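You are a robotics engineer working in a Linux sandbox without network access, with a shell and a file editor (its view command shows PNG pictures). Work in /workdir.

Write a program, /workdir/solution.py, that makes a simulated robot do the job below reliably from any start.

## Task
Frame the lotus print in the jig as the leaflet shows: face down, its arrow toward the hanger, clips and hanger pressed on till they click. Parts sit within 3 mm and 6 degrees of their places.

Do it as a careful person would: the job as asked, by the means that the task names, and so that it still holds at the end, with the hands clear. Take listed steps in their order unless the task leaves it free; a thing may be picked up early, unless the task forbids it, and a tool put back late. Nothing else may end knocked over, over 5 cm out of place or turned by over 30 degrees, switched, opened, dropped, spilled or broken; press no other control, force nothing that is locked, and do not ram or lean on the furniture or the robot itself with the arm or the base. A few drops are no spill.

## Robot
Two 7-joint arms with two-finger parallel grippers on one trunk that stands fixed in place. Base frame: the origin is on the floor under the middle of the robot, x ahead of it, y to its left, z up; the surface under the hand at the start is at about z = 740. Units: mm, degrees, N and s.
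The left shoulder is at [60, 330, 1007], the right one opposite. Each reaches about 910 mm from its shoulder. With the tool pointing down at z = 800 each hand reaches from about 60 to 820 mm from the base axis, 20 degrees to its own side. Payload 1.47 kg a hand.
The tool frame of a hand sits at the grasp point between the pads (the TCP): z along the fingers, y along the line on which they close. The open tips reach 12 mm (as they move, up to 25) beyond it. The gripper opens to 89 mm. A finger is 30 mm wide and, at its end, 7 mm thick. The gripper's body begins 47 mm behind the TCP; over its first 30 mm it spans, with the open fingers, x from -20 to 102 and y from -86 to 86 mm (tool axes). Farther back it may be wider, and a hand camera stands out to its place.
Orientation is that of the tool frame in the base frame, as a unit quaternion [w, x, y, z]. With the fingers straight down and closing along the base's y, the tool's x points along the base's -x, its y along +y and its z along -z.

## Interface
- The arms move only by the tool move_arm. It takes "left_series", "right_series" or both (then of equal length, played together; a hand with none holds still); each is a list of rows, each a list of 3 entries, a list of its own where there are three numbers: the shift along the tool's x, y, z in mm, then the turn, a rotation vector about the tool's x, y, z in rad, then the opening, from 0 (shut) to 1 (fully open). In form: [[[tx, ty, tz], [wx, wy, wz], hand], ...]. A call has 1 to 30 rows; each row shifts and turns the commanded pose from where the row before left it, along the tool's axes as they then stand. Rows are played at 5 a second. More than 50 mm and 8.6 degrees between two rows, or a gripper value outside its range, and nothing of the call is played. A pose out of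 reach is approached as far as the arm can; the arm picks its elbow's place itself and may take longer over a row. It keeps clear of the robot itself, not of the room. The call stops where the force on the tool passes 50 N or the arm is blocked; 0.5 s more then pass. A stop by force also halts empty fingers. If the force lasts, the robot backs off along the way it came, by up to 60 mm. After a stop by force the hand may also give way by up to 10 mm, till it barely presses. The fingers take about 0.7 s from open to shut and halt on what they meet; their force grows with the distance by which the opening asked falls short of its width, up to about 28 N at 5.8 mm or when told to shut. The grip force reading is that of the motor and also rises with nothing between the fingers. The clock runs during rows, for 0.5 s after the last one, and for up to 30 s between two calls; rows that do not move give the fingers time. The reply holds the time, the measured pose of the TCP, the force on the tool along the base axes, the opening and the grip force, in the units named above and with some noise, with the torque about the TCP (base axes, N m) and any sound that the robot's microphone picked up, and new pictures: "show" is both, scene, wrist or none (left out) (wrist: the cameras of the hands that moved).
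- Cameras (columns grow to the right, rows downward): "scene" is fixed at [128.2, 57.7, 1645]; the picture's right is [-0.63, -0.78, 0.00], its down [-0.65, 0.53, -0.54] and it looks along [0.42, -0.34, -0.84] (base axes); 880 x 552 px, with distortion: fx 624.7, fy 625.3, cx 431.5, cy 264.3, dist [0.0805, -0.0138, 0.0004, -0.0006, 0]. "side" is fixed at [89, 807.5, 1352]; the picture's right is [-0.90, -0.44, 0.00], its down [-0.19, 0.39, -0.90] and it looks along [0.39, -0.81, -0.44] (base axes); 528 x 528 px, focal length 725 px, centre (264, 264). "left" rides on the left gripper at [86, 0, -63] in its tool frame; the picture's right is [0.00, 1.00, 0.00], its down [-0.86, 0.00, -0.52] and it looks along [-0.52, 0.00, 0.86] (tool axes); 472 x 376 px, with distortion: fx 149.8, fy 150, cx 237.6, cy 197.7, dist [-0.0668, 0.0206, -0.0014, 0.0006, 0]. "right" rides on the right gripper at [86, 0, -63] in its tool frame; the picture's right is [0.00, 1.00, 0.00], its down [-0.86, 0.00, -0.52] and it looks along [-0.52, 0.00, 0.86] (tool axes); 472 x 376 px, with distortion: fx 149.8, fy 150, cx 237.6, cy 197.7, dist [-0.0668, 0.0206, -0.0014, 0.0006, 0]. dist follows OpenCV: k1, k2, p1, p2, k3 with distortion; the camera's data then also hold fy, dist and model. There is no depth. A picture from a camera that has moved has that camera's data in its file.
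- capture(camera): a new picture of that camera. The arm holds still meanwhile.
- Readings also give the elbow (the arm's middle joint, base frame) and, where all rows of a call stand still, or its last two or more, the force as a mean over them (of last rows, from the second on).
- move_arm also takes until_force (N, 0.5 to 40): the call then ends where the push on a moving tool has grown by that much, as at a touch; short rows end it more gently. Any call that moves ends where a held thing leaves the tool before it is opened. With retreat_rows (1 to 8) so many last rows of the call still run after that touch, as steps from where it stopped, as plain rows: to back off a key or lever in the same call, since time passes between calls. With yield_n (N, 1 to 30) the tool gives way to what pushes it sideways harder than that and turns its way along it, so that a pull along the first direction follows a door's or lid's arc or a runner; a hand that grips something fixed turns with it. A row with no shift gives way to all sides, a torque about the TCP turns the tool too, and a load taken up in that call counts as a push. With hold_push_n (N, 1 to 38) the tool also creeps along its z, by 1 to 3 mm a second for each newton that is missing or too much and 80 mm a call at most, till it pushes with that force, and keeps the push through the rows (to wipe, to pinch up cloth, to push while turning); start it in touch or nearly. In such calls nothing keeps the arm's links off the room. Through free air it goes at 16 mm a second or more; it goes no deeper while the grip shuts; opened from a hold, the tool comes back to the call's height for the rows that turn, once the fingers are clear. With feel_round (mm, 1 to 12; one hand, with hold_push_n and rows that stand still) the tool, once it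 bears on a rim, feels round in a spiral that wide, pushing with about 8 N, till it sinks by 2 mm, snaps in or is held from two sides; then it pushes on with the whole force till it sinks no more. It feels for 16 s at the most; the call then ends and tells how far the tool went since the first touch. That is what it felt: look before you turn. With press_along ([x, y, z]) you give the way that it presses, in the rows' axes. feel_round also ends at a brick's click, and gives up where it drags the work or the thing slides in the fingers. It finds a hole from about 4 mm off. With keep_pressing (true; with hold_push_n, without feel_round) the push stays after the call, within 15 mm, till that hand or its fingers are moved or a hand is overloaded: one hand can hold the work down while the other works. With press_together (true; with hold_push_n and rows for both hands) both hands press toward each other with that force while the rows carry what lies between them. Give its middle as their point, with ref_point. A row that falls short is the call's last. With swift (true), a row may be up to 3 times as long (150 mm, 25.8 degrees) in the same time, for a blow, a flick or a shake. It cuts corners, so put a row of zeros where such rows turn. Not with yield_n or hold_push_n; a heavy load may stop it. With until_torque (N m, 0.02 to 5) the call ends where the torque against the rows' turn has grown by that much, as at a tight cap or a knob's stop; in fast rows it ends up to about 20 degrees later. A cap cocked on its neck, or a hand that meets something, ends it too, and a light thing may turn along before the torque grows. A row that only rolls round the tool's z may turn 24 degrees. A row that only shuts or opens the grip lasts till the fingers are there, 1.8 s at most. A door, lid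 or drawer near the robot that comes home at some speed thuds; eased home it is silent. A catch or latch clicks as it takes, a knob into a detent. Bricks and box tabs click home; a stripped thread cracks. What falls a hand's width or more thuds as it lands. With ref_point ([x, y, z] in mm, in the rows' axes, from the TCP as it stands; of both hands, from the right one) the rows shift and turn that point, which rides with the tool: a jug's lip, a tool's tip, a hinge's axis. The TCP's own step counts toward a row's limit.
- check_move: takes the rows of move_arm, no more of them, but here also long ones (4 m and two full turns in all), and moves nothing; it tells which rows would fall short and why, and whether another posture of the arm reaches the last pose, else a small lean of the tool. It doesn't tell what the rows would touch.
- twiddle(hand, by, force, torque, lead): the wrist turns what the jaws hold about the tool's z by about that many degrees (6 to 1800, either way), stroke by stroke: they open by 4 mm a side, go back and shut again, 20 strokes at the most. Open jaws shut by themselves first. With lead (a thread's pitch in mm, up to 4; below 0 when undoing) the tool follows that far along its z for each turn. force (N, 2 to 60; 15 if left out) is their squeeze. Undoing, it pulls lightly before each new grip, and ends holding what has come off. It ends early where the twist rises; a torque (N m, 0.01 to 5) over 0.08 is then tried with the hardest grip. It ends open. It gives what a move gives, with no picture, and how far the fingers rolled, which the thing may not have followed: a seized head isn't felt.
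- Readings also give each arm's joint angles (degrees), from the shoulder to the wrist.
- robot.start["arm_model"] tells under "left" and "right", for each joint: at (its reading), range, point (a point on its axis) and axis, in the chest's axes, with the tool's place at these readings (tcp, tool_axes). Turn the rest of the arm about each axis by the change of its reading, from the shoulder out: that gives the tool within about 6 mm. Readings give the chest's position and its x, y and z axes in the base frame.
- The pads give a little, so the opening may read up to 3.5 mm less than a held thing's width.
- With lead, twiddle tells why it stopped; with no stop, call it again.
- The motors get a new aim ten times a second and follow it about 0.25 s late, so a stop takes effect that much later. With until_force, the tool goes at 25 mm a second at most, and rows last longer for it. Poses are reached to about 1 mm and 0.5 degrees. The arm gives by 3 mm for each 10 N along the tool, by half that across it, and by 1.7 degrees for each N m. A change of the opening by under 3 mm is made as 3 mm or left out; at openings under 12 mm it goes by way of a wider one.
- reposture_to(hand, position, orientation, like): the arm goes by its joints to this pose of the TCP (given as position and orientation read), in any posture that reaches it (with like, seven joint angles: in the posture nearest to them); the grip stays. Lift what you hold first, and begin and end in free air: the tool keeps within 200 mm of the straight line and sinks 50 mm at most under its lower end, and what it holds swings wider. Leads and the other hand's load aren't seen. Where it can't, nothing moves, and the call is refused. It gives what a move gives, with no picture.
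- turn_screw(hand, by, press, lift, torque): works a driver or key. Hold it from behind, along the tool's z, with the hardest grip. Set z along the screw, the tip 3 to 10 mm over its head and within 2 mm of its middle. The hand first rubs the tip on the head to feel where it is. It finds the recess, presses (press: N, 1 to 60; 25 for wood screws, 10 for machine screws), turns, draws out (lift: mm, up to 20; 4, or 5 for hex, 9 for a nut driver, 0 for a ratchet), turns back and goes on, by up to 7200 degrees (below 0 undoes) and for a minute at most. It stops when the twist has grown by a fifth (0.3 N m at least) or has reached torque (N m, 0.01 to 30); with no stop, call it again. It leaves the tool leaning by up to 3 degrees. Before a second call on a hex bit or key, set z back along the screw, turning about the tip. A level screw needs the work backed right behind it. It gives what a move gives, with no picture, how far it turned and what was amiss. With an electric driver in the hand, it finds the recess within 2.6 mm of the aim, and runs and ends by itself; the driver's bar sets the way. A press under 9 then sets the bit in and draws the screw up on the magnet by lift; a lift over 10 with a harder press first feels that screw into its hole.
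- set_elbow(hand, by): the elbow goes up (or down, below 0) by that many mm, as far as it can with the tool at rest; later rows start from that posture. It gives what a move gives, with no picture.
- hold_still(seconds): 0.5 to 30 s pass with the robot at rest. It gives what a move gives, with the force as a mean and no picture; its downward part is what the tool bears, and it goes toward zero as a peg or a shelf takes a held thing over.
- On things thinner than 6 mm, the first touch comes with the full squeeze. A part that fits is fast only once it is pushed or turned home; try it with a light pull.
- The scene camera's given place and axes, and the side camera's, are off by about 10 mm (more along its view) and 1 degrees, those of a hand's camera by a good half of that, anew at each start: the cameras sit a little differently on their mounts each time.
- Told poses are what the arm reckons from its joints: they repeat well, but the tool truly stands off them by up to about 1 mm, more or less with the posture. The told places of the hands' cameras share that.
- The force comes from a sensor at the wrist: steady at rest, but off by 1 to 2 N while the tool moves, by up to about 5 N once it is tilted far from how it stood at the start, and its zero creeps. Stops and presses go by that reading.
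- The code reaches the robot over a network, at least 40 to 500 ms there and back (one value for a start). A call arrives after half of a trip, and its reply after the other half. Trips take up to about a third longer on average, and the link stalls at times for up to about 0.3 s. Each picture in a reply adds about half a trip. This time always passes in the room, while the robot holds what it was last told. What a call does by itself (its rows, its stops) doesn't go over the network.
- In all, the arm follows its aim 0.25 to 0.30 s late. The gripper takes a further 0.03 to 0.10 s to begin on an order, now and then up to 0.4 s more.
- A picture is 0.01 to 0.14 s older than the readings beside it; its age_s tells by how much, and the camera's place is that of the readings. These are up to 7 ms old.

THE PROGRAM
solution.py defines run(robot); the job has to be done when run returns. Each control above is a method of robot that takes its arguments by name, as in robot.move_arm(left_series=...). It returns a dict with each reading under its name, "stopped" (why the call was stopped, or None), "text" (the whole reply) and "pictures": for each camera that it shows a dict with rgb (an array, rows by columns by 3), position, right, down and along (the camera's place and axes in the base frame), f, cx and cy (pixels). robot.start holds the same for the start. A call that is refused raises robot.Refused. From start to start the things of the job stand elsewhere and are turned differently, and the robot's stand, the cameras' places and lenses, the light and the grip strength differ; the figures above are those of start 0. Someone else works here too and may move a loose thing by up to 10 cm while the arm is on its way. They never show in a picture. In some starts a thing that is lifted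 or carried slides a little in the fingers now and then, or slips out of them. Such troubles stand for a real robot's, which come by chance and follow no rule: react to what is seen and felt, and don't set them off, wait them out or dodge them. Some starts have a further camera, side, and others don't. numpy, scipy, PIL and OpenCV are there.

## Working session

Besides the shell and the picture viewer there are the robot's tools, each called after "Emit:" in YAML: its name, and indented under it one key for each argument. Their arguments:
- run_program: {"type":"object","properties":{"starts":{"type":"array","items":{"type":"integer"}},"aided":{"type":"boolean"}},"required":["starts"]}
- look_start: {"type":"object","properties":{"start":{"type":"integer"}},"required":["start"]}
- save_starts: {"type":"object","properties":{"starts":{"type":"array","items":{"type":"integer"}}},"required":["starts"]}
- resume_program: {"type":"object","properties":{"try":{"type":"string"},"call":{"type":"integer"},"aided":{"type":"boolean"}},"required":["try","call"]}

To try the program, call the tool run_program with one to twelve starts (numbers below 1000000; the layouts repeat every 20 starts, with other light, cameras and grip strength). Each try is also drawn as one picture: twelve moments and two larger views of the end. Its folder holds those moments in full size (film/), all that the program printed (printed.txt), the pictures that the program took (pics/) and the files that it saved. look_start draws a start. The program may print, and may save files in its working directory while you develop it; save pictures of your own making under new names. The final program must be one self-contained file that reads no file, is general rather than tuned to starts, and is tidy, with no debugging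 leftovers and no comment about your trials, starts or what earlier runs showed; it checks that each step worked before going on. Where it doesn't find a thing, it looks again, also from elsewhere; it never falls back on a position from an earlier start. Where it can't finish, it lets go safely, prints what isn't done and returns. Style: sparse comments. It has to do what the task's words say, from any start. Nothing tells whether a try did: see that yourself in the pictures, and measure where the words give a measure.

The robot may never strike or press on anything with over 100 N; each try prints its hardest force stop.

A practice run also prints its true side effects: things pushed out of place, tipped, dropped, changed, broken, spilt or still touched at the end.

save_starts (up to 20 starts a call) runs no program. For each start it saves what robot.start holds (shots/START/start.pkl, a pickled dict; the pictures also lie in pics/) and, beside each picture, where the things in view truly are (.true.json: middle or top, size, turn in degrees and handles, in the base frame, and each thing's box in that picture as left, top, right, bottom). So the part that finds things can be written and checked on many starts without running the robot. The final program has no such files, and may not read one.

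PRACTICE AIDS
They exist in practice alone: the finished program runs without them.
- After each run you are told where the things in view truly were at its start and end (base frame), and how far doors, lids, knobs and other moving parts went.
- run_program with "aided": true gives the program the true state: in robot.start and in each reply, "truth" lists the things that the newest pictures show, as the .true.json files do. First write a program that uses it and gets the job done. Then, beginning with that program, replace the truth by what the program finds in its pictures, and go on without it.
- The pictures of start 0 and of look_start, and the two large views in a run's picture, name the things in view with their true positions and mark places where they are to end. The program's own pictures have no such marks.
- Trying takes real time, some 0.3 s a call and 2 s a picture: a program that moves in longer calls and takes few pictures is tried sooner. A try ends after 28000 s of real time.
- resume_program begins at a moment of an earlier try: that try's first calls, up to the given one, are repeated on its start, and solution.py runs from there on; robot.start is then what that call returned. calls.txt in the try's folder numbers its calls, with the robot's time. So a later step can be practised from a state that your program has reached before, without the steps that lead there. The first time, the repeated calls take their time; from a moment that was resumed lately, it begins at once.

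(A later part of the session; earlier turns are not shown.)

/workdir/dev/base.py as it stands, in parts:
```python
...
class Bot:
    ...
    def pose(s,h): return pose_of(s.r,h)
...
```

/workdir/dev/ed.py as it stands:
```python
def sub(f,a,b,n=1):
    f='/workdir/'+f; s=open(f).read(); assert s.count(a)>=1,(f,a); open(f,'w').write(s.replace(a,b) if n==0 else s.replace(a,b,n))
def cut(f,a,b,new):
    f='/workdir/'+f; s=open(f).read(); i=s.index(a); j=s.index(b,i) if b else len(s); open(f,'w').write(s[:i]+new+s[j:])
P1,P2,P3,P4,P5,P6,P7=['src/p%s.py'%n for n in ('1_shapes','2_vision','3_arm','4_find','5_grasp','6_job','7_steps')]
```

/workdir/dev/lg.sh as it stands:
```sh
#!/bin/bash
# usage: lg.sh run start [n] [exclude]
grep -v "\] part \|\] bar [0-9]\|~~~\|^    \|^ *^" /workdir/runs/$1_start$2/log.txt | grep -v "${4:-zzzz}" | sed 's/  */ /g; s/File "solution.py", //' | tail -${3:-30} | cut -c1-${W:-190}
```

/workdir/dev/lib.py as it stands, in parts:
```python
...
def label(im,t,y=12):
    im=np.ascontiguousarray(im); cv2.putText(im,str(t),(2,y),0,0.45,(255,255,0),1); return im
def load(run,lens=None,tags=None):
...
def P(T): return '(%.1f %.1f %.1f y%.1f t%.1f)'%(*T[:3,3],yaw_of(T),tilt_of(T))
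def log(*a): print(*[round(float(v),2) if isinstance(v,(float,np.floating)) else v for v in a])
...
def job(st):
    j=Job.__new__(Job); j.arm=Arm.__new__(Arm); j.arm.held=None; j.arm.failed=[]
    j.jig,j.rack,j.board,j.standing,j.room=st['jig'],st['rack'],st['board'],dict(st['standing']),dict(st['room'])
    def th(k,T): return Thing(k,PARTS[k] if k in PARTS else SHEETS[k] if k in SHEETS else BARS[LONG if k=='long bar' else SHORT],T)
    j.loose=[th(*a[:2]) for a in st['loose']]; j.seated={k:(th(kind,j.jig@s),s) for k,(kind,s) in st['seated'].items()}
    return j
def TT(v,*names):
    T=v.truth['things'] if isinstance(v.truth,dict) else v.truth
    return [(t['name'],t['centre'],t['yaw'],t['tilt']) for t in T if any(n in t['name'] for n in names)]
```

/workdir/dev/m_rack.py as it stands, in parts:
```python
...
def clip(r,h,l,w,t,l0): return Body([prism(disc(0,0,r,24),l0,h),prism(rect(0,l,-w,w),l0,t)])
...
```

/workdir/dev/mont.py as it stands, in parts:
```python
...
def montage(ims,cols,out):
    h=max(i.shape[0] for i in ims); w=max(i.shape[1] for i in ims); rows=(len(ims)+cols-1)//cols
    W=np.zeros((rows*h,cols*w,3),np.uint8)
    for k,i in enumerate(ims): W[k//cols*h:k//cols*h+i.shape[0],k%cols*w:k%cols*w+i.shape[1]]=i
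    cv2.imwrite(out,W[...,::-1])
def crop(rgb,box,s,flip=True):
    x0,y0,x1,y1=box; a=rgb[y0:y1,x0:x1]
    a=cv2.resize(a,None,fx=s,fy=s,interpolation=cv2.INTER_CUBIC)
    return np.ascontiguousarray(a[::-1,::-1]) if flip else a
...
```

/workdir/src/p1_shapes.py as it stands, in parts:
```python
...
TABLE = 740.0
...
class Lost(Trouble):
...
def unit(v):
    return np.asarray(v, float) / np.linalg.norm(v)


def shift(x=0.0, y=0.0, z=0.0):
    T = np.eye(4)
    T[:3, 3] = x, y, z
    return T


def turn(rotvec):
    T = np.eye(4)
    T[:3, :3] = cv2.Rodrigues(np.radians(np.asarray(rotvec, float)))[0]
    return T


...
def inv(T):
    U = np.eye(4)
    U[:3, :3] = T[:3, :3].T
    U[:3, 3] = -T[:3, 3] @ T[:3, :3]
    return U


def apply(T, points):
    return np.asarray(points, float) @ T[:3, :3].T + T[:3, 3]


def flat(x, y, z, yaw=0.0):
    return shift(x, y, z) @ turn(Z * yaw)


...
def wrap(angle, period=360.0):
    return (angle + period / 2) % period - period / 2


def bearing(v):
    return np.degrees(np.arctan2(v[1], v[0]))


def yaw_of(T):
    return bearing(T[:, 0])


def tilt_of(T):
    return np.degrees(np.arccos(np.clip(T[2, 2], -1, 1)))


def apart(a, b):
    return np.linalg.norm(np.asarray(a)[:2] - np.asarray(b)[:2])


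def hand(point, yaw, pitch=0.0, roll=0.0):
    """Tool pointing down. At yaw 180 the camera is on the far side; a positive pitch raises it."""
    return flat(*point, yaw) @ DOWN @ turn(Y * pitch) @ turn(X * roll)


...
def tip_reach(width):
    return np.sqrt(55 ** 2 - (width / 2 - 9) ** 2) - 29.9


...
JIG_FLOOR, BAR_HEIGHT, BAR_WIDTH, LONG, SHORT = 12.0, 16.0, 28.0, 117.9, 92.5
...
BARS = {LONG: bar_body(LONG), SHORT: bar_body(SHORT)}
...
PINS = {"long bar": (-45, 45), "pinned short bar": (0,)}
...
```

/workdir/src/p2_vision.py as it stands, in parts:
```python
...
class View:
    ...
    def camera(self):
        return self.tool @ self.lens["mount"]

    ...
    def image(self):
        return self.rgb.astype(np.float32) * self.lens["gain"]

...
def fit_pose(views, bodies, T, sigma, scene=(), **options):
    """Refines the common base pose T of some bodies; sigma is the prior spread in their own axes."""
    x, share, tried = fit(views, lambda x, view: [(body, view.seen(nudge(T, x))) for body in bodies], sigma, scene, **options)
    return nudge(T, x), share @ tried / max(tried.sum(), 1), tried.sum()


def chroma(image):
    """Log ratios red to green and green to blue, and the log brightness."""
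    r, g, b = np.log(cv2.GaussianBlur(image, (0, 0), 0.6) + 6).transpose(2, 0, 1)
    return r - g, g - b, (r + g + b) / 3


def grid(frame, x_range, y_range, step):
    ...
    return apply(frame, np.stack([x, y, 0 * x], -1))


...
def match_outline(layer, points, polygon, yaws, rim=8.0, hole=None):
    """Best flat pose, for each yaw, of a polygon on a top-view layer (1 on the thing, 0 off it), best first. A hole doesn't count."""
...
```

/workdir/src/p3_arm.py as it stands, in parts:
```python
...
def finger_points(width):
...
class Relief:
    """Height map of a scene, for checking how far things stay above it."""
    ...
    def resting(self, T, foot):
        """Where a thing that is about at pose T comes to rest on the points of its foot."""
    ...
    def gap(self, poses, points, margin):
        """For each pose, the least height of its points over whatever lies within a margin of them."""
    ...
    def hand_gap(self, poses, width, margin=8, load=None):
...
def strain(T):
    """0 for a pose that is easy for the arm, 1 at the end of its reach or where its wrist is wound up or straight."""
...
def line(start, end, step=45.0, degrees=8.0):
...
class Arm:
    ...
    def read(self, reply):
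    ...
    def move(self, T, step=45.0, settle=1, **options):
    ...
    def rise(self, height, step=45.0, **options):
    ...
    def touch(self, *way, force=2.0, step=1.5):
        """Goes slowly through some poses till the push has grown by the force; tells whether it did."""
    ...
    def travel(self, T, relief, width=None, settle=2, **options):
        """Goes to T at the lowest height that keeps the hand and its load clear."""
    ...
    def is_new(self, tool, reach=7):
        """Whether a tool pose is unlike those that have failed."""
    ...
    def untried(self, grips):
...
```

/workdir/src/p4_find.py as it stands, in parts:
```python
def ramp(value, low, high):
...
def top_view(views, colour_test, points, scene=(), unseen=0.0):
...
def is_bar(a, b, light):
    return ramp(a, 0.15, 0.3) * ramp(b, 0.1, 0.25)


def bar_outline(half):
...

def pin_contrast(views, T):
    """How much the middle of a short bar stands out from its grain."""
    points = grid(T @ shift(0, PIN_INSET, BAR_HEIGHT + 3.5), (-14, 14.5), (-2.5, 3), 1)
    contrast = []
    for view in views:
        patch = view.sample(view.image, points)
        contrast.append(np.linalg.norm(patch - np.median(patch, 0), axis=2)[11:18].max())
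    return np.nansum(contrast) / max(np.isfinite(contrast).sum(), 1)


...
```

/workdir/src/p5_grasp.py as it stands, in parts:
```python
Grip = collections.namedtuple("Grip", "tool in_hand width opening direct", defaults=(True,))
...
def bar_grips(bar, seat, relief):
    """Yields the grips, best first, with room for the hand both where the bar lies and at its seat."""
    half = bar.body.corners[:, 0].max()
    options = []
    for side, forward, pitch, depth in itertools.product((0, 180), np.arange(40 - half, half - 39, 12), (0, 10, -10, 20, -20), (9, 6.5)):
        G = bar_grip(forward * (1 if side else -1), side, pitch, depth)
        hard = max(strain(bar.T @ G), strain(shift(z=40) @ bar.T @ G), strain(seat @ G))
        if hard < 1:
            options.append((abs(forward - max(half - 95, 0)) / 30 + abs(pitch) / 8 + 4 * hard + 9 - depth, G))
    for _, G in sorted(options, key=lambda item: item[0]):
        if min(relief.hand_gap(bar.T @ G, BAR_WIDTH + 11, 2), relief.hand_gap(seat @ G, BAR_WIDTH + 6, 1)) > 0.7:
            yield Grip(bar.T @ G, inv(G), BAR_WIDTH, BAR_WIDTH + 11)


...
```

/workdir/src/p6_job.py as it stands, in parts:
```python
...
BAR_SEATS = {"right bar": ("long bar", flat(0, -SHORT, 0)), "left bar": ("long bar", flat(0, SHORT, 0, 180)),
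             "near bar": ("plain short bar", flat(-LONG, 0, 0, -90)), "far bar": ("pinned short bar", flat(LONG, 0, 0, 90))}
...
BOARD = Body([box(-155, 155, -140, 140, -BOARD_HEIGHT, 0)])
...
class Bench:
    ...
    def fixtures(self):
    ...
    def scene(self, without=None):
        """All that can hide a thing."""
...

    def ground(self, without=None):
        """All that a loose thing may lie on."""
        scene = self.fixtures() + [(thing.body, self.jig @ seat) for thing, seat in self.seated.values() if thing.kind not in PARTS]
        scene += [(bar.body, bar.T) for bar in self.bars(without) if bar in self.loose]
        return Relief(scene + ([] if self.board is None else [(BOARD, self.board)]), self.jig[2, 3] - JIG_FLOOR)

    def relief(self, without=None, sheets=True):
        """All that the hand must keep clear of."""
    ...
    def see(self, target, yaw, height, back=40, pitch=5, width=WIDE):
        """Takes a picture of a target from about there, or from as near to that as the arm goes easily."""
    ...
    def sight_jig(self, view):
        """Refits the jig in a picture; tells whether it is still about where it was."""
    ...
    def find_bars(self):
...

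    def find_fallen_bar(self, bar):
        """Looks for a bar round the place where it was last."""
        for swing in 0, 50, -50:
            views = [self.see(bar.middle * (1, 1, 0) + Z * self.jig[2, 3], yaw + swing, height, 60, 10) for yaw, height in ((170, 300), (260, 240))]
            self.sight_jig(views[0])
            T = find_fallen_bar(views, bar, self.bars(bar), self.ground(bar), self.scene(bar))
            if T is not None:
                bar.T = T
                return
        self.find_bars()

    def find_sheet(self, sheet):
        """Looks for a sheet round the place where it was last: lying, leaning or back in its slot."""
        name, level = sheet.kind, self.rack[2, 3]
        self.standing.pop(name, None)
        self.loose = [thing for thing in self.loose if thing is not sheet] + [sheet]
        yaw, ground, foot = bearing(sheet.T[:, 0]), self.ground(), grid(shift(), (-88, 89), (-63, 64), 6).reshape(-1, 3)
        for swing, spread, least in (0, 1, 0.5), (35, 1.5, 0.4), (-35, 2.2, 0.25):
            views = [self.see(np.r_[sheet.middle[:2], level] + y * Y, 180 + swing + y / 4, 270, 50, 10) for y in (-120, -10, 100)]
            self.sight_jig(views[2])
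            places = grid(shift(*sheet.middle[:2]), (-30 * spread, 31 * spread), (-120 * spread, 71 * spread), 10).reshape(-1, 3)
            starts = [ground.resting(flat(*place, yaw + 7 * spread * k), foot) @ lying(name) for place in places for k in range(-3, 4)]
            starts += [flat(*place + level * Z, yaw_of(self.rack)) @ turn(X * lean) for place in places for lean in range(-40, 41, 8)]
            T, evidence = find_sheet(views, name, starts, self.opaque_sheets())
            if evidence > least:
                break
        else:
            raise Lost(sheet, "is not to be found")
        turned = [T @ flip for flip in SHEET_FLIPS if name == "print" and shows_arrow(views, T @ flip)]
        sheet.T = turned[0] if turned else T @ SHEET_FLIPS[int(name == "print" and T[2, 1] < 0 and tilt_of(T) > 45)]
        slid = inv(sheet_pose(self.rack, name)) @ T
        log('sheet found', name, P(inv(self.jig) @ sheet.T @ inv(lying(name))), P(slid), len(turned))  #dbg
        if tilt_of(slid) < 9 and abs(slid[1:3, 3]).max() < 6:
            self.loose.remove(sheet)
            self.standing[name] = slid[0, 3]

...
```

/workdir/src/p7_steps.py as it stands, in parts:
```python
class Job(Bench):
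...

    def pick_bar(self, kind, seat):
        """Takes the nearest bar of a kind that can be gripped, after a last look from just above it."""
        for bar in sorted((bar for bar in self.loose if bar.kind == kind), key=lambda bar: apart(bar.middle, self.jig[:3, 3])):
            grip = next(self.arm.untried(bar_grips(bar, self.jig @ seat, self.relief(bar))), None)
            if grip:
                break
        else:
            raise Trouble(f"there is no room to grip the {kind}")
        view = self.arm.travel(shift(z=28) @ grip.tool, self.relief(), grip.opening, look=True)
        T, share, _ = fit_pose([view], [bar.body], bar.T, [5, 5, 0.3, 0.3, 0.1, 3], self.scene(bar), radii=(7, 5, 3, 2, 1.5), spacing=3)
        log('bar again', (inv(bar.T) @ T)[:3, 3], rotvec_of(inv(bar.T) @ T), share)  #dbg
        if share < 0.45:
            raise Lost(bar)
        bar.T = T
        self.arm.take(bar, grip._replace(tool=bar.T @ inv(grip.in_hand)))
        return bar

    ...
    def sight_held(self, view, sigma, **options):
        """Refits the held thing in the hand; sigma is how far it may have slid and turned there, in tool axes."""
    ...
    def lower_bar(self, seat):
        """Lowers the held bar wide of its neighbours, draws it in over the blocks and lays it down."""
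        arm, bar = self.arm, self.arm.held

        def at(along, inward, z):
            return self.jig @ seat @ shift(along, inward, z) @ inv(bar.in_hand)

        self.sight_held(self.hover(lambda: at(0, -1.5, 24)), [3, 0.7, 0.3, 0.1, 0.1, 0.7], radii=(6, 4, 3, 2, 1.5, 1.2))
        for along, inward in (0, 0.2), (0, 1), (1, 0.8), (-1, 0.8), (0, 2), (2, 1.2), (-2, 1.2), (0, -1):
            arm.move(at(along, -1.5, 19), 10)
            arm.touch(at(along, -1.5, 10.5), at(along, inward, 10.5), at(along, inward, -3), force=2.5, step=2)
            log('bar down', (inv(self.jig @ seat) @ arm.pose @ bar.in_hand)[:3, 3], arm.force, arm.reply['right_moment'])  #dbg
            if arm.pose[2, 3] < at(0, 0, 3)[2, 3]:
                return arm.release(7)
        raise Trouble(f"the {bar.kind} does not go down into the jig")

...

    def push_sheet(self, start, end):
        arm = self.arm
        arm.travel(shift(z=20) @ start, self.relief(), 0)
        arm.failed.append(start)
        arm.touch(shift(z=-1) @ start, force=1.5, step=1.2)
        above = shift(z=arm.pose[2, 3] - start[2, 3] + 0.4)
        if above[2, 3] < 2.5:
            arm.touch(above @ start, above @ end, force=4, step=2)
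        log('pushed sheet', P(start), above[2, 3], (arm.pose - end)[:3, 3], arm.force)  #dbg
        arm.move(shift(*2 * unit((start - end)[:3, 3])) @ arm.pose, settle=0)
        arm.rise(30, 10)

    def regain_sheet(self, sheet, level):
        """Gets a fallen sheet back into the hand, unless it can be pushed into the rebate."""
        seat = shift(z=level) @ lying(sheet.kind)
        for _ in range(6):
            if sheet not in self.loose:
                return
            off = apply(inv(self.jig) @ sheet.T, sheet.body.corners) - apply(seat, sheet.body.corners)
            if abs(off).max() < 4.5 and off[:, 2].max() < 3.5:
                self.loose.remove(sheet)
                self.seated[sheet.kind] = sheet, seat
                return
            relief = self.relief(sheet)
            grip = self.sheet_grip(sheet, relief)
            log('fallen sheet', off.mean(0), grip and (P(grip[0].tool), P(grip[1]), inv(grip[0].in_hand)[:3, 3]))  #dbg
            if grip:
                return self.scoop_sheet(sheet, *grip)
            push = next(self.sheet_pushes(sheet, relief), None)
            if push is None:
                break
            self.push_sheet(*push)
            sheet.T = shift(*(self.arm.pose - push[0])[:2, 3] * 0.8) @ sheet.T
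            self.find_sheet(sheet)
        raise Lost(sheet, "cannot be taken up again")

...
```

```bash
cd /workdir/dev; cat > t61.py <<'E'
from lib import *
ims=[]
for r,idx in (('018_start37',(25,)),('018_start23',(19,22)),('018_start32',(-2,)),('018_start21',(-8,-2))):
    vs=load(r)
    for i in idx:
        v=vs[i]; print(r,v.n,v.tag,[(t[0][:5],t[1],t[2],t[3]) for t in TT(v,'bar')]); ims.append(label(crop(v.rgb,(60,20,420,300),1.3),'%s %d'%(r,v.n)))
montage(ims,3,'/workdir/v/a.png')
E
python3 t61.py; ./lg.sh 018 32 12 "line \|Traceback"
```

```text
018_start37 25 see/travel/_play4/_play2 [('long ', [636.0, 163.0, 756.0], 4.0, 0), ('pinne', [626.0, 128.0, 756.0], 5.0, 0), ('long ', [608.0, -264.0, 762.0], 0.0, 0), ('plain', [605.0, -11.0, 754.0], 11.0, 0)]
018_start23 19 see/travel/_play4/_play2 [('long ', [560.0, 196.0, 756.0], 10.0, 0), ('pinne', [571.0, 131.0, 756.0], 10.0, 0), ('long ', [574.0, -42.0, 755.0], 9.0, 15), ('plain', [562.0, -5.0, 754.0], -171.0, 0)]
018_start23 22 see/travel/_play4/_play2 [('long ', [560.0, 196.0, 756.0], 10.0, 0), ('pinne', [571.0, 131.0, 756.0], 10.0, 0), ('long ', [574.0, -36.0, 756.0], 10.0, 21), ('plain', [560.0, 3.0, 754.0], -170.0, 0)]
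018_start32 29 see/travel/_play4/_play2 [('long ', [508.0, -165.0, 762.0], -180.0, 0), ('pinne', [507.0, 75.0, 756.0], -9.0, 0), ('long ', [509.0, -314.0, 762.0], 0.0, 0), ('plain', [503.0, 3.0, 754.0], 174.0, 0)]
018_start21 40 see/travel/_play4/_play2 [('long ', [506.0, 93.0, 756.0], -3.0, 0), ('pinne', [502.0, 27.0, 756.0], -3.0, 0), ('long ', [509.0, -355.0, 762.0], 0.0, 0), ('plain', [495.0, -105.0, 754.0], -3.0, 0)]
018_start21 46 see/travel/_play4/_play2 [('long ', [506.0, 93.0, 756.0], -3.0, 0), ('pinne', [502.0, 27.0, 756.0], -3.0, 0), ('long ', [509.0, -355.0, 762.0], 0.0, 0), ('plain', [495.0, -105.0, 754.0], -3.0, 0)]

[c64 p30] jig [ 1.7 -0.55 0. ] 0.91 130.0
[c64 p30] fallen bar (505.0 -306.8 752.2 y0.6 t8.0) [0.79 0.69 0.58 0.5 0.53 0.66]
<run_path>.Trouble: there is no room to grip the plain short bar

<run_path>.Trouble: there is no room to grip the plain short bar

<run_path>.Trouble: there is no room to grip the plain short bar

<run_path>.Trouble: there is no room to grip the plain short bar

[c69 p31] real 217.72 ['the near bar is not in place', 'the far bar is not in place', 'the pane is not in place', 'the mount is not in place', 'the print is not in place', 'the backing is no
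```

View /workdir/v/a.png

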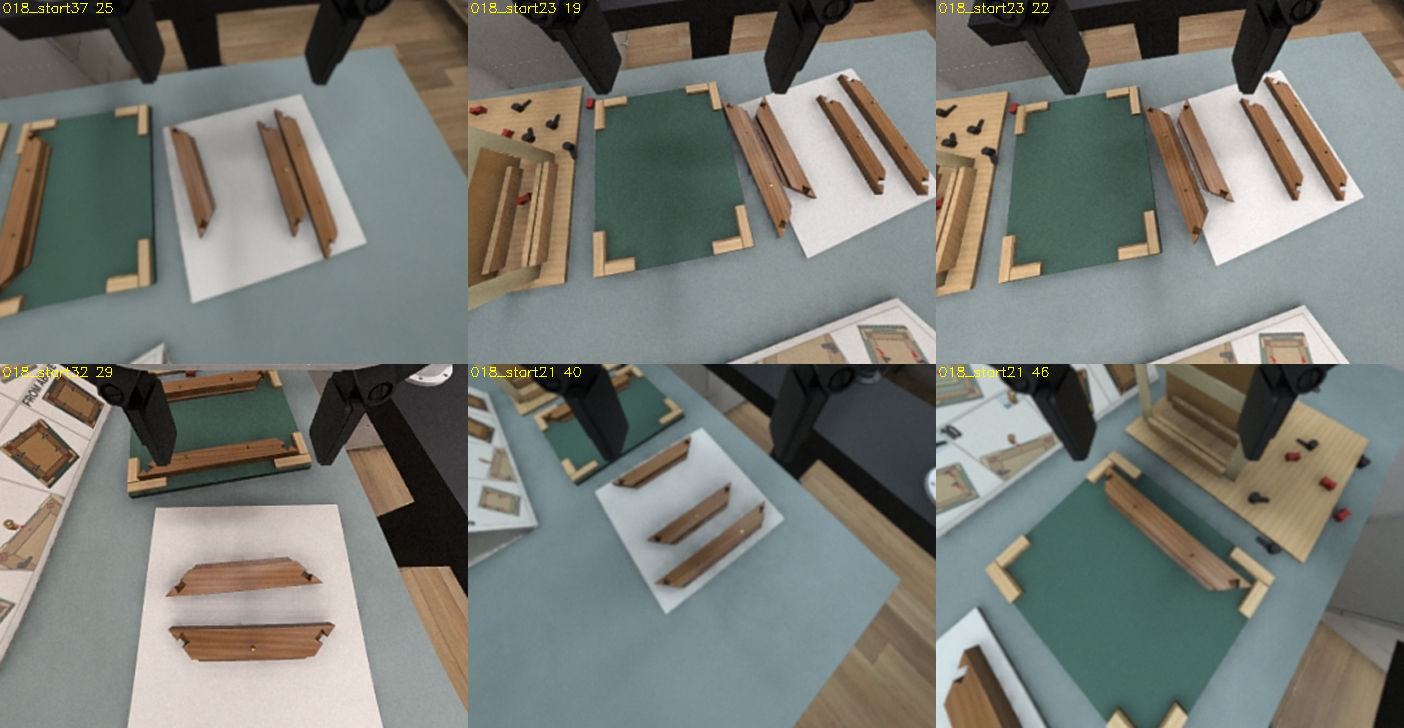

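```bash
cd /workdir/dev; cat > t62.py <<'E'
from lib import *
ims=[]
def isb2(a,b,light): return ramp(a,0.1,0.22)*ramp(b-a,0.12,0.02) if 0 else ramp(a,0.1,0.22)*ramp(a-b,-0.16,-0.06)
for r,i in (('018_start32',28),('018_start32',29),('018_start21',46),('018_start37',25),('018_start23',19)):
    v=load(r)[i]; a,b,l=chroma(v.image)
    c=lambda x:crop(np.repeat((x*255).astype(np.uint8)[...,None],3,2),(60,20,420,300),0.8)
    ims+=[crop(v.image.clip(0,255).astype(np.uint8),(60,20,420,300),0.8),c(is_bar(a,b,l)),c(isb2(a,b,l))]
montage([ims[3*k+j] for j in range(3) for k in range(5)],5,'/workdir/v/a.png')
E
python3 t62.py
```

```text
(no output)
```

View /workdir/v/a.png

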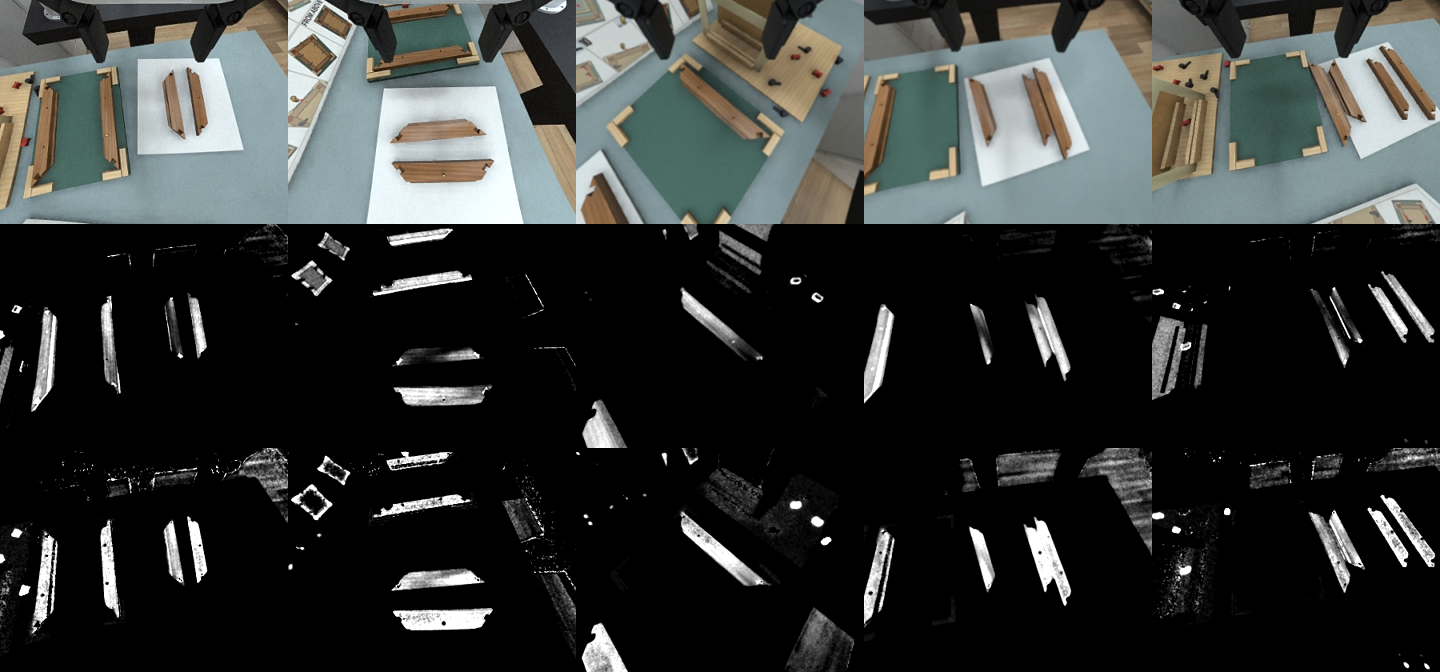

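```bash
cd /workdir/dev; cat > e1.py <<'E'
exec(open('ed.py').read())
sub(P4,"return ramp(a, 0.15, 0.3) * ramp(b, 0.1, 0.25)","return ramp(a, 0.08, 0.18) * ramp(a - b, -0.16, -0.06)")
cut(P4,'def find_fallen_bar','def pin_contrast','''def refit_bar(views, body, T, scene):
    """Fits a bar that may be tilted; gives how well its edges and its colour agree with the pictures, and its pose."""
    T = fit_pose(views, [body], T, [6, 6, 5, 10, 3, 3], scene, radii=(7, 5, 3, 2), spacing=4)[0]
    T, share, tried = fit_pose(views, [body], T, [2, 2, 2, 4, 1, 1], scene, radii=(2, 1.5, 1.2), spacing=3, tinted=False)
    half = body.corners[:, 0].max()
    middle = grid(T @ shift(z=BAR_HEIGHT / 2), (28 - half, half - 27), (8, 21), 6)
    colour = top_view(views, is_bar, middle, scene, 0.5).mean()
    clash = min(other.distance(U, middle).min() for other, U in scene) < -1
    return share * min(colour + 0.3, 1) * (tried > 40) * (not clash), T


def find_fallen_bar(views, bar, ground, scene):
    """Pose of a bar that may have come down anyhow near its last place, or None."""
    half, tries = bar.body.corners[:, 0].max(), []
    foot = grid(shift(), (12 - half, half - 11), (2, 31), 4).reshape(-1, 3)
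    for level in 16, 30:
        points = grid(shift(*bar.middle[:2], TABLE + level), (-240, 240), (-240, 240), 2)
        layer = top_view(views, is_bar, points, [(body, shift(z=level - 14) @ T) for body, T in scene if body in BARS.values()], 0.25)
        rough = match_outline(layer, points, bar_outline(half), range(0, 360, 3))[0][1]
        for flip, aside in itertools.product((0, 180), (0, 7, -7)):
            tries.append(refit_bar(views, bar.body, ground.resting(rough @ turn(Z * flip) @ shift(y=aside - 15), foot), scene))
    score, T = max(tries, key=lambda item: item[0])
    log('fallen bar', P(T), np.round([t[0] for t in tries], 2))  #dbg
    return T if score > 0.6 else None


''')
cut(P6,'    def find_fallen_bar','    def find_sheet','''    def find_fallen_bar(self, bar):
        """Looks for a bar round the place where it was last, and for the loose bars that it may have struck."""
        for swing in 0, 50, -50:
            views = [self.see(np.r_[bar.middle[:2], self.jig[2, 3]], yaw + swing, height, 60, 10) for yaw, height in ((170, 280), (260, 230))]
            self.sight_jig(views[0])
            missing = [bar]
            self.loose.remove(bar)
            for other in [other for other in self.bars() if other in self.loose and apart(other.middle, bar.middle) < 170]:
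                score, T = refit_bar(views, other.body, other.T, self.scene(other))
                if score > 0.5:
                    other.T = T
                else:
                    missing.append(other)
                    self.loose.remove(other)
            found = []
            for thing in sorted(missing, key=lambda thing: "long" not in thing.kind):
                found.append(find_fallen_bar(views, thing, self.ground(), self.scene()))
                thing.T = thing.T if found[-1] is None else found[-1]
                self.loose.append(thing)
            if all(T is not None for T in found):
                return
        self.find_bars()

''')
sub(P5,'''        if min(relief.hand_gap(bar.T @ G, BAR_WIDTH + 11, 2), relief.hand_gap(seat @ G, BAR_WIDTH + 6, 1)) > 0.7:
            yield Grip(bar.T @ G, inv(G), BAR_WIDTH, BAR_WIDTH + 11)
''','''        if min(relief.hand_gap(bar.T @ G, BAR_WIDTH + play, play // 5), relief.hand_gap(seat @ G, BAR_WIDTH + 6, 1)) > 0.7:
            yield Grip(bar.T @ G, inv(G), BAR_WIDTH, BAR_WIDTH + play)


def bar_pushes(bar, relief, ground):
    """Yields (start, end, the bar's pose afterwards) for pushes of the shut fingers on an end of a bar, along it or across it."""
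    half, fingers, level = bar.body.corners[:, 0].max(), finger_points(0), flat(*bar.T[:3, 3], yaw_of(bar.T))
    foot = grid(shift(), (6 - half, half - 5), (3, 30), 4).reshape(-1, 3)
    moves = [((end * (half - 14), y), -end * X, distance) for end in (1, -1) for y in (14, 4, 24, -8) for distance in (45, 90)]
    moves += [((end * (half - inset), 14), side * Y, distance) for end in (1, -1) for side in (1, -1) for inset in (32, 14, 0) for distance in (25, 45, 80)]
    for (x, y), way, distance in moves:
        pivot = level @ shift(-0.41 * half * np.sign(x), 14)
        swing = pivot @ turn(Z * np.degrees(np.arctan(way[1] * distance / (x + 0.41 * half * np.sign(x))))) @ inv(pivot)
        way, after = level[:3, :3] @ way, swing @ shift(*level[:3, 0] * way[0] * distance) @ bar.T
        if ground.gap(line(bar.T, after, 10), foot, 0).min() < min(ground.gap(bar.T, foot, 0), 0) - 2:
            continue
        for yaw in bearing(way) + np.array([90, 270, 0, 180]):
            T = hand(apply(bar.T, (x, y, BAR_HEIGHT)) + Z * (tip_reach(0) - 8), yaw)
            start = next(U for U in (shift(*-back * way) @ T for back in itertools.count(0, 2)) if bar.body.distance(bar.T, apply(U, fingers)).min() > 3.5)
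            end = shift(*(distance + 4) * way) @ start
            if max(strain(start), strain(end)) < 0.9 and relief.hand_gap(line(start, end, 4), 0, 2).min() > 1:
                yield start, end, after
                break
''')
sub(P5,'''            options.append((abs(forward - max(half - 95, 0)) / 30 + abs(pitch) / 8 + 4 * hard + 9 - depth, G))
    for _, G in sorted(options, key=lambda item: item[0]):''','''            cost = abs(forward - max(half - 95, 0)) / 30 + abs(pitch) / 8 + 4 * hard + 9 - depth
            options += [(cost, G, 11), (cost + 2, G, 6)]
    for _, G, play in sorted(options, key=lambda item: item[0]):''')
cut(P7,'    def pick_bar','        view = self.arm.travel(shift(z=28)','''    def shove(self, start, end):
        """Lowers the shut fingers beside a thing and pushes it along."""
        arm = self.arm
        arm.travel(shift(z=20) @ start, self.relief(), 0)
        arm.failed.append(start)
        arm.touch(shift(z=-1) @ start, force=1.5, step=1.2)
        above = shift(z=arm.pose[2, 3] - start[2, 3] + 0.4)
        if above[2, 3] < 2.5:
            arm.touch(above @ start, above @ end, force=4, step=2)
        log('shoved', P(start), above[2, 3], (arm.pose - end)[:3, 3], arm.force)  #dbg
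        arm.move(shift(*2 * unit((start - end)[:3, 3])) @ arm.pose, settle=0)
        arm.rise(30, 10)

    def free_bar(self, bar, seat):
        """Pushes a bar, or one beside it, so that there is room to grip it."""
        options, ground = [], Relief(self.fixtures() + [(thing.body, thing.T) for thing, _ in self.seated.values()] + [(BOARD, self.board)], TABLE)
        for pushed in [other for other in self.bars() if other in self.loose and apart(other.middle, bar.middle) < 130]:
            before = pushed.T
            for start, end, pushed.T in list(bar_pushes(pushed, self.relief(pushed), ground)):
                grip = self.arm.is_new(start) and next(self.arm.untried(bar_grips(bar, self.jig @ seat, self.relief(bar))), None)
                if grip:
                    cost = apart(start[:3, 3], end[:3, 3]) + abs(inv(grip.in_hand)[0, 3]) + 6 * (BAR_WIDTH + 11 - grip.opening)
                    options.append((cost, start, end, pushed, pushed.T))
            pushed.T = before
        log('free bar', len(options), [round(o[0]) for o in options])  #dbg
        if not options:
            raise Lost(bar, "lies where it cannot be gripped")
        _, start, end, pushed, after = min(options, key=lambda item: item[0])
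        self.shove(start, end)
        pushed.T = after
        self.find_fallen_bar(pushed)

    def pick_bar(self, kind, seat):
        """Takes the nearest bar of a kind that can be gripped, after a last look from just above it."""
        for _ in range(3):
            bars = sorted((bar for bar in self.loose if bar.kind == kind), key=lambda bar: apart(bar.middle, self.jig[:3, 3]))
            pairs = ((bar, grip) for bar in bars for grip in self.arm.untried(bar_grips(bar, self.jig @ seat, self.relief(bar))))
            bar, grip = next(pairs, (bars[0], None))
            if grip:
                break
            self.free_bar(bar, seat)
        else:
            raise Lost(bar, "lies where it cannot be gripped")
''')
cut(P7,'    def push_sheet','    def regain_sheet','')
sub(P7,'self.push_sheet(*push)','self.shove(*push)')
E
python3 e1.py; cat > t62.py <<'E'
from lib import *
from multiprocessing import Pool
import lib
def one(a):
    run,n=a; vs=load(run); V=vs[n:n+2]; out=[]
    lib.log=lambda *a: out.append(' '.join(str(x) for x in a))
    j=job(V[0].state); it=iter(V*3); j.see=lambda *a:next(it); j.find_bars=lambda:out.append('FAIL')
    c=apply(V[0].camera,(0,0,0))
    bar=min([b for b in j.bars() if b in j.loose],key=lambda b:apart(b.middle,(V[0].camera[:3,3]+V[1].camera[:3,3])/2-[30,30,0]))
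    t=time.time(); j.find_fallen_bar(bar)
    s='%s %d %s %.1fs '%(run,n,bar.kind,time.time()-t)
    for b in j.loose:
        if 'bar' in b.kind:
            m=apply(b.T,(0,17,10.5 if b.kind in PINS else 8)); q=min(TT(V[1],b.kind.split()[0]),key=lambda q:apart(q[1],m))
            s+=' [%s %s y%.0f t%.0f]'%(b.kind[:3],(m-q[1]).round(0),wrap(yaw_of(b.T)-q[2]),tilt_of(b.T)-q[3])
    if j.loose and bar in j.loose and run=='018_start37':
        j.shove=lambda a,b:out.append('shove %s %s'%(P(a),P(b))); j.find_fallen_bar=lambda b:0; t=time.time(); j.free_bar(bar,BAR_SEATS['left bar'][1]); out.append(str(time.time()-t))
    return [s]+[o for o in out if not o.startswith('jig')]
C=[]
for r in '018_start21','018_start23','018_start32','018_start37':
    ns=[v.n for v in load(r) if 'find_fallen_bar' in v.state['stack'] and 'find_bars' not in v.state['stack']]
    C+=[(r,n) for n in ns[::2]][:4]
for o in Pool(8).map(one,C): print(*o,sep='\n   ')
E
python3 t62.py | cut -c1-200
```

```text
018_start21 27 long bar 14.2s  [lon [1. 1. 0.] y-0 t0] [pla [ 0. -0. -0.] y-0 t0] [pin [1. 0. 0.] y-0 t0] [lon [-0. -0.  3.] y-0 t2]
   fallen bar (508.9 -382.7 755.0 y-0.0 t1.7) [0.86 0.84 0.67 0.58 0.53 0.61 0.84 0.85 0.67 0.45 0.51 0.6 ]
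018_start21 30 long bar 13.9s  [lon [1. 1. 0.] y-0 t0] [pla [ 0. -0. -0.] y-0 t0] [pin [1. 0. 0.] y-0 t0] [lon [ 1. -1.  3.] y-0 t2]
   fallen bar (510.0 -372.7 754.3 y-0.4 t1.8) [0.93 0.93 0.   0.5  0.45 0.48 0.93 0.93 0.   0.5  0.45 0.48]
018_start21 32 long bar 13.8s  [lon [1. 1. 0.] y-0 t0] [pla [ 0. -0. -0.] y-0 t0] [pin [1. 0. 0.] y-0 t0] [lon [ 1. -1.  3.] y-0 t1]
   fallen bar (509.9 -373.0 754.3 y-0.4 t1.1) [0.91 0.92 0.42 0.55 0.64 0.41 0.9  0.93 0.82 0.54 0.44 0.68]
018_start21 34 long bar 13.7s  [lon [1. 1. 0.] y-0 t0] [pla [ 0. -0. -0.] y-0 t0] [pin [1. 0. 0.] y-0 t0] [lon [ 4. -0. 10.] y-1 t8]
   fallen bar (513.1 -373.4 764.0 y-0.5 t8.1) [0.69 0.71 0.47 0.51 0.51 0.   0.71 0.69 0.74 0.5  0.5  0.  ]
018_start23 19 long bar 13.6s  [lon [-1.  1.  1.] y-0 t0] [pla [2. 2. 2.] y1 t20] [pin [-0.  1.  1.] y-0 t0] [lon [0. 1. 2.] y1 t0]
   fallen bar (576.5 -54.5 742.8 y9.6 t15.2) [0.86 0.86 0.8  0.57 0.66 0.57 0.85 0.87 0.75 0.58 0.69 0.58]
018_start23 22 long bar 13.4s  [lon [-1.  1.  1.] y-0 t0] [pla [-2. -1.  6.] y0 t19] [pin [-0.  1.  1.] y-0 t0] [lon [-1.  0.  2.] y0 t-0]
   fallen bar (575.7 -47.5 742.4 y10.4 t20.9) [0.92 0.93 0.93 0.65 0.66 0.61 0.9  0.93 0.93 0.65 0.65 0.64]
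018_start23 31 plain short bar 12.9s  [pin [-0.  1.  2.] y-0 t0] [pla [0. 1. 2.] y0 t1]
   fallen bar (557.0 20.9 747.5 y-169.6 t1.3) [0.95 0.95 0.95 0.65 0.66 0.66 0.95 0.95 0.95 0.7  0.62 0.67]
018_start32 28 plain short bar 13.4s  [pin [ 1.  1. -0.] y-0 t0] [pla [ 1.  0. -0.] y0 t1]
   fallen bar (505.8 19.9 745.6 y174.3 t0.6) [0.97 0.98 0.97 0.57 0.66 0.7  0.97 0.97 0.97 0.58 0.61 0.66]
018_start37 25 long bar 3.5s  [pla [ 1.  0. -0.] y0 t3] [pin [ 0.  0. -1.] y-0 t3] [lon [0. 1. 1.] y1 t1]
   fallen bar (637.5 146.9 746.7 y4.5 t1.2) [0.91 0.91 0.85 0.52 0.48 0.63 0.91 0.9  0.57 0.51 0.52 0.53]
   free bar 17 [127, 127, 138, 127, 127, 138, 73, 93, 128, 85, 62, 118, 118, 138, 118, 138, 143]
   shove (520.9 125.9 779.0 y4.5 t180.0) (517.0 174.8 779.0 y4.5 t180.0)
   2.2164814472198486
```

```bash
cd /workdir/dev; cat > t63.py <<'E'
from lib import *
from multiprocessing import Pool
import lib; lib.log=lambda *a:0
def one(run):
    out=[]
    for v in load(run):
        st=v.state
        if 'lower_bar' not in st['stack'] or 'find_jig' in st['stack'] or not st['held']: continue
        j=job(st); kind,T,ih=st['held']
        bar=min([b for b in j.loose if b.kind==kind],key=lambda b:apart(b.T[:3,3],T[:3,3])); j.arm.held=bar; j.arm.pose=v.reading; bar.grip=28; bar.in_hand=ih
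        if not j.sight_jig(v): continue
        tj=TT(v,'jig')[0]; TJ=flat(*tj[1][:2],752,wrap(tj[2]-90,180))
        q=min(TT(v,'bar'),key=lambda t:-t[1][2])
        row=[]
        for opt in None,True,False:
            bar.in_hand=ih
            ok=1 if opt is None else j.sight_held(v,[3, 0.7, 0.3, 0.1, 0.1, 0.7], radii=(6, 4, 3, 2, 1.5, 1.2),tinted=opt)
            U=inv(j.jig)@v.reading@bar.in_hand
            row+=list(apply(inv(U),apply(inv(TJ),q[1]))[:2]-(0,17))
        out.append(row)
    return out
R=np.array(sum(Pool(8).map(one,['018_start%d'%s for s in (20,21,23,26,27,32,33,37,38,39)]),[]))
print(len(R),R.mean(0),R.std(0),abs(R).max(0))
E
python3 t63.py
```

```text
38 [ 0.34 -0.14  0.22 -0.17  0.48 -0.1 ] [0.93 0.46 1.1  0.51 0.83 0.49] [3.19 0.91 3.1  0.97 3.04 1.  ]
```

```bash
cd /workdir/dev; cat > e1.py <<'E'
exec(open('ed.py').read())
cut(P4,'def refit_bar','def pin_contrast','''def bar_foot(body):
    half = body.corners[:, 0].max()
    points = grid(shift(), (2 - half, half), (1, 34), 4).reshape(-1, 3)
    return points[abs(points[:, 0]) + points[:, 1] < half]


def refit_bar(views, body, T, scene, tilts=True):
    """Fits a bar; gives how well its edges and its colour agree with the pictures, and its pose."""
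    sigma = np.array([6, 6, 5, 10, 3, 3] if tilts else [6, 6, 0.2, 0.2, 0.1, 3])
    T = fit_pose(views, [body], T, sigma, scene, radii=(7, 5, 3, 2), spacing=4)[0]
    T, share, tried = fit_pose(views, [body], T, sigma / 3, scene, radii=(2, 1.5, 1.2), spacing=3, tinted=False)
    half = body.corners[:, 0].max()
    middle = grid(T @ shift(z=BAR_HEIGHT / 2), (28 - half, half - 27), (8, 21), 6)
    colour = top_view(views, is_bar, middle, scene, 0.5).mean()
    clash = min(other.distance(U, middle).min() for other, U in scene) < -1
    return share * min(colour + 0.3, 1) * (tried > 40) * (not clash), T


def settle_bar(views, body, T, ground, scene):
    """Like refit_bar, but takes the bar to rest on the ground unless the pictures speak against that."""
    score, T = refit_bar(views, body, T, scene)
    sight = apply(T, (0, 14, 8)) - np.mean([view.camera[:3, 3] for view in views], 0)
    rest = ground.resting(T, bar_foot(body))
    rest = ground.resting(shift(*sight / sight[2] * (rest[2, 3] - T[2, 3])) @ T, bar_foot(body))
    return max((score - 0.12, T), refit_bar(views, body, rest, scene, False), key=lambda item: item[0])


def find_fallen_bar(views, bar, ground, scene):
    """Pose of a bar that may have come down anyhow near its last place, or None."""
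    half, tries = bar.body.corners[:, 0].max(), []
    for level in 16, 30:
        points = grid(shift(*bar.middle[:2], TABLE + level), (-240, 240), (-240, 240), 2)
        layer = top_view(views, is_bar, points, [(body, shift(z=level - 14) @ T) for body, T in scene if body in BARS.values()], 0.25)
        rough = match_outline(layer, points, bar_outline(half), range(0, 360, 3))[0][1]
        for flip, aside in itertools.product((0, 180), (0, 7, -7)):
            tries.append(refit_bar(views, bar.body, ground.resting(rough @ turn(Z * flip) @ shift(y=aside - 15), bar_foot(bar.body)), scene))
    score, T = settle_bar(views, bar.body, max(tries, key=lambda item: item[0])[1], ground, scene)
    log('fallen bar', P(T), score, np.round([t[0] for t in tries], 2))  #dbg
    return T if score > 0.55 else None


''')
cut(P6,'    def find_fallen_bar','    def find_sheet','''    def find_fallen_bar(self, bar):
        """Looks for a bar round the place where it was last, and for the loose bars that it may have struck."""
        for swing in 0, 50, -50:
            views = [self.see(np.r_[bar.middle[:2], self.jig[2, 3]], yaw + swing, height, 60, 10) for yaw, height in ((170, 280), (260, 230))]
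            self.sight_jig(views[0])
            self.loose.remove(bar)
            T = find_fallen_bar(views, bar, self.ground(), self.scene())
            self.loose.append(bar)
            if T is None:
                continue
            bar.T = T
            for other in [other for other in self.bars(bar) if other in self.loose and apart(other.middle, bar.middle) < 170]:
                ground = self.ground(other, bar)
                score, T = settle_bar(views, other.body, other.T, ground, self.scene(other))
                T = T if score > 0.5 else find_fallen_bar(views, other, ground, self.scene(other))
                other.T = other.T if T is None else T
            return
        self.find_bars()

''')
sub(P6,'def ground(self, without=None):','def ground(self, *without):')
sub(P6,'for bar in self.bars(without) if bar in self.loose]','for bar in self.bars() if bar in self.loose and bar not in without]')
sub(P7,'radii=(6, 4, 3, 2, 1.5, 1.2))','radii=(6, 4, 3, 2, 1.5, 1.2), tinted=False)')
sub(P7,'''        options, ground = [], Relief(self.fixtures() + [(thing.body, thing.T) for thing, _ in self.seated.values()] + [(BOARD, self.board)], TABLE)
''','''        options, ground = [], self.ground(*self.loose)
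''')
sub(P5,'''    half, fingers, level = bar.body.corners[:, 0].max(), finger_points(0), flat(*bar.T[:3, 3], yaw_of(bar.T))
    foot = grid(shift(), (6 - half, half - 5), (3, 30), 4).reshape(-1, 3)
''','''    half, foot, level = bar.body.corners[:, 0].max(), bar_foot(bar.body), flat(*bar.T[:3, 3], yaw_of(bar.T))
''')
sub(P5,'apply(U, fingers)','apply(U, finger_points(0))')
E
python3 e1.py; python3 t62.py | cut -c1-170 | grep -v "fallen bar"; cat drop.py; cat r8.py; cat ../build.py
```

```text
018_start21 27 long bar 13.9s  [lon [1. 1. 0.] y-0 t0] [pla [ 0. -0. -0.] y-0 t0] [pin [1. 0. 0.] y-0 t0] [lon [ 1. -1.  0.] y-0 t0]
018_start21 30 long bar 14.0s  [lon [1. 1. 0.] y-0 t0] [pla [ 0. -0. -0.] y-0 t0] [pin [1. 0. 0.] y-0 t0] [lon [ 0. -1.  0.] y-0 t0]
018_start21 32 long bar 13.8s  [lon [1. 1. 0.] y-0 t0] [pla [ 0. -0. -0.] y-0 t0] [pin [1. 0. 0.] y-0 t0] [lon [ 0. -1.  0.] y-0 t0]
018_start21 34 long bar 13.8s  [lon [1. 1. 0.] y-0 t0] [pla [ 0. -0. -0.] y-0 t0] [pin [1. 0. 0.] y-0 t0] [lon [ 1. -1.  1.] y-1 t0]
018_start23 19 long bar 13.9s  [lon [-1.  1.  1.] y-0 t0] [pla [-1.  1.  1.] y0 t0] [pin [-0.  1.  1.] y-0 t0] [lon [1. 1. 3.] y1 t0]
018_start23 22 long bar 13.7s  [lon [-1.  1.  1.] y-0 t0] [pla [0. 1. 1.] y1 t0] [pin [-0.  1.  1.] y-0 t0] [lon [-1.  0.  2.] y0 t-1]
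018_start23 31 plain short bar 13.2s  [pin [-1.  1.  1.] y-0 t0] [pla [-0.  1.  1.] y0 t0]
018_start32 28 plain short bar 13.9s  [pin [1. 0. 0.] y-0 t0] [pla [1. 0. 0.] y0 t0]
018_start37 25 long bar 3.1s  [pla [ 0. -1. -0.] y0 t0] [pin [0. 0. 0.] y-0 t0] [lon [-0.  1.  0.] y1 t0]
   free bar 18 [127, 127, 138, 127, 127, 138, 73, 93, 128, 73, 62, 73, 62, 118, 118, 120, 118, 120]
   shove (534.7 126.8 778.3 y4.5 t180.0) (530.8 175.7 778.3 y4.5 t180.0)
   1.9076218605041504
DROPS={}
_play3=Arm.play
def _play4(self,poses,settle=0,look=False,**o):
    poses=list(poses); h=self.held; j=D.job
    if h and DROPS.get(h.kind) and h.kind not in j.standing and poses:
        ys=[(inv(j.rack)@T@h.in_hand)[1,3] for T in poses]
        k=next((i for i,y in enumerate(ys) if y>DROPS[h.kind][0]),None)
        if k is not None:
            DROPS[h.kind].pop(0); o.pop('until_force',None)
            rows=rows_for(self.pose,poses[:k+3]+poses[:k+3][-1:]*2,0.0)
            for r in rows[k:]: r[2]=(h.grip+9)/WIDE
            self.held=None; self.call('move_arm',right_series=rows[:30],**o); self.asked=0; _play3(self,[],1)
            h.T=self.pose@h.in_hand; log('DROPPED',h.kind,P(inv(j.rack)@h.T))
            raise Lost(h,'was dropped')
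    return _play3(self,poses,settle,look,**o)
Arm.play=_play4
_fs=Bench.find_sheet
def _fs2(self,sheet):
    try: _fs(self,sheet)
    finally:
        if D.truth: log('TRUTH',truth(sheet.kind if sheet.kind!='pane' else 'pane'),'mine',sheet.middle)
Bench.find_sheet=_fs2
_run=run
def run(robot):
    rng=np.random.default_rng(int(sum(robot.start['right_position'])*10)+int(robot.start['pictures']['right']['rgb'].sum()))
    for n in LAYERS: DROPS[n]=[float(rng.uniform(SLOTS[n]-3,215))] if rng.random()<0.55 else []
    log('DROPS',DROPS)
    _run(robot)
import sys,glob,re
mode=sys.argv[1] if len(sys.argv)>1 else 'dev'
src=''.join(open(f).read() for f in sorted(glob.glob('/workdir/src/p*.py')))
if mode=='final':
    src=''.join(l for l in src.splitlines(True) if not l.rstrip().endswith('#dbg')).rstrip()+'\n'
else:
    src+='\n'+open('/workdir/dev/dbg.py').read()
    for f in sys.argv[2:]: src+='\n'+open(f).read()
compile(src,'solution.py','exec'); open('/workdir/solution.py','w').write(src); print(mode,len(src.splitlines()),'lines')
```

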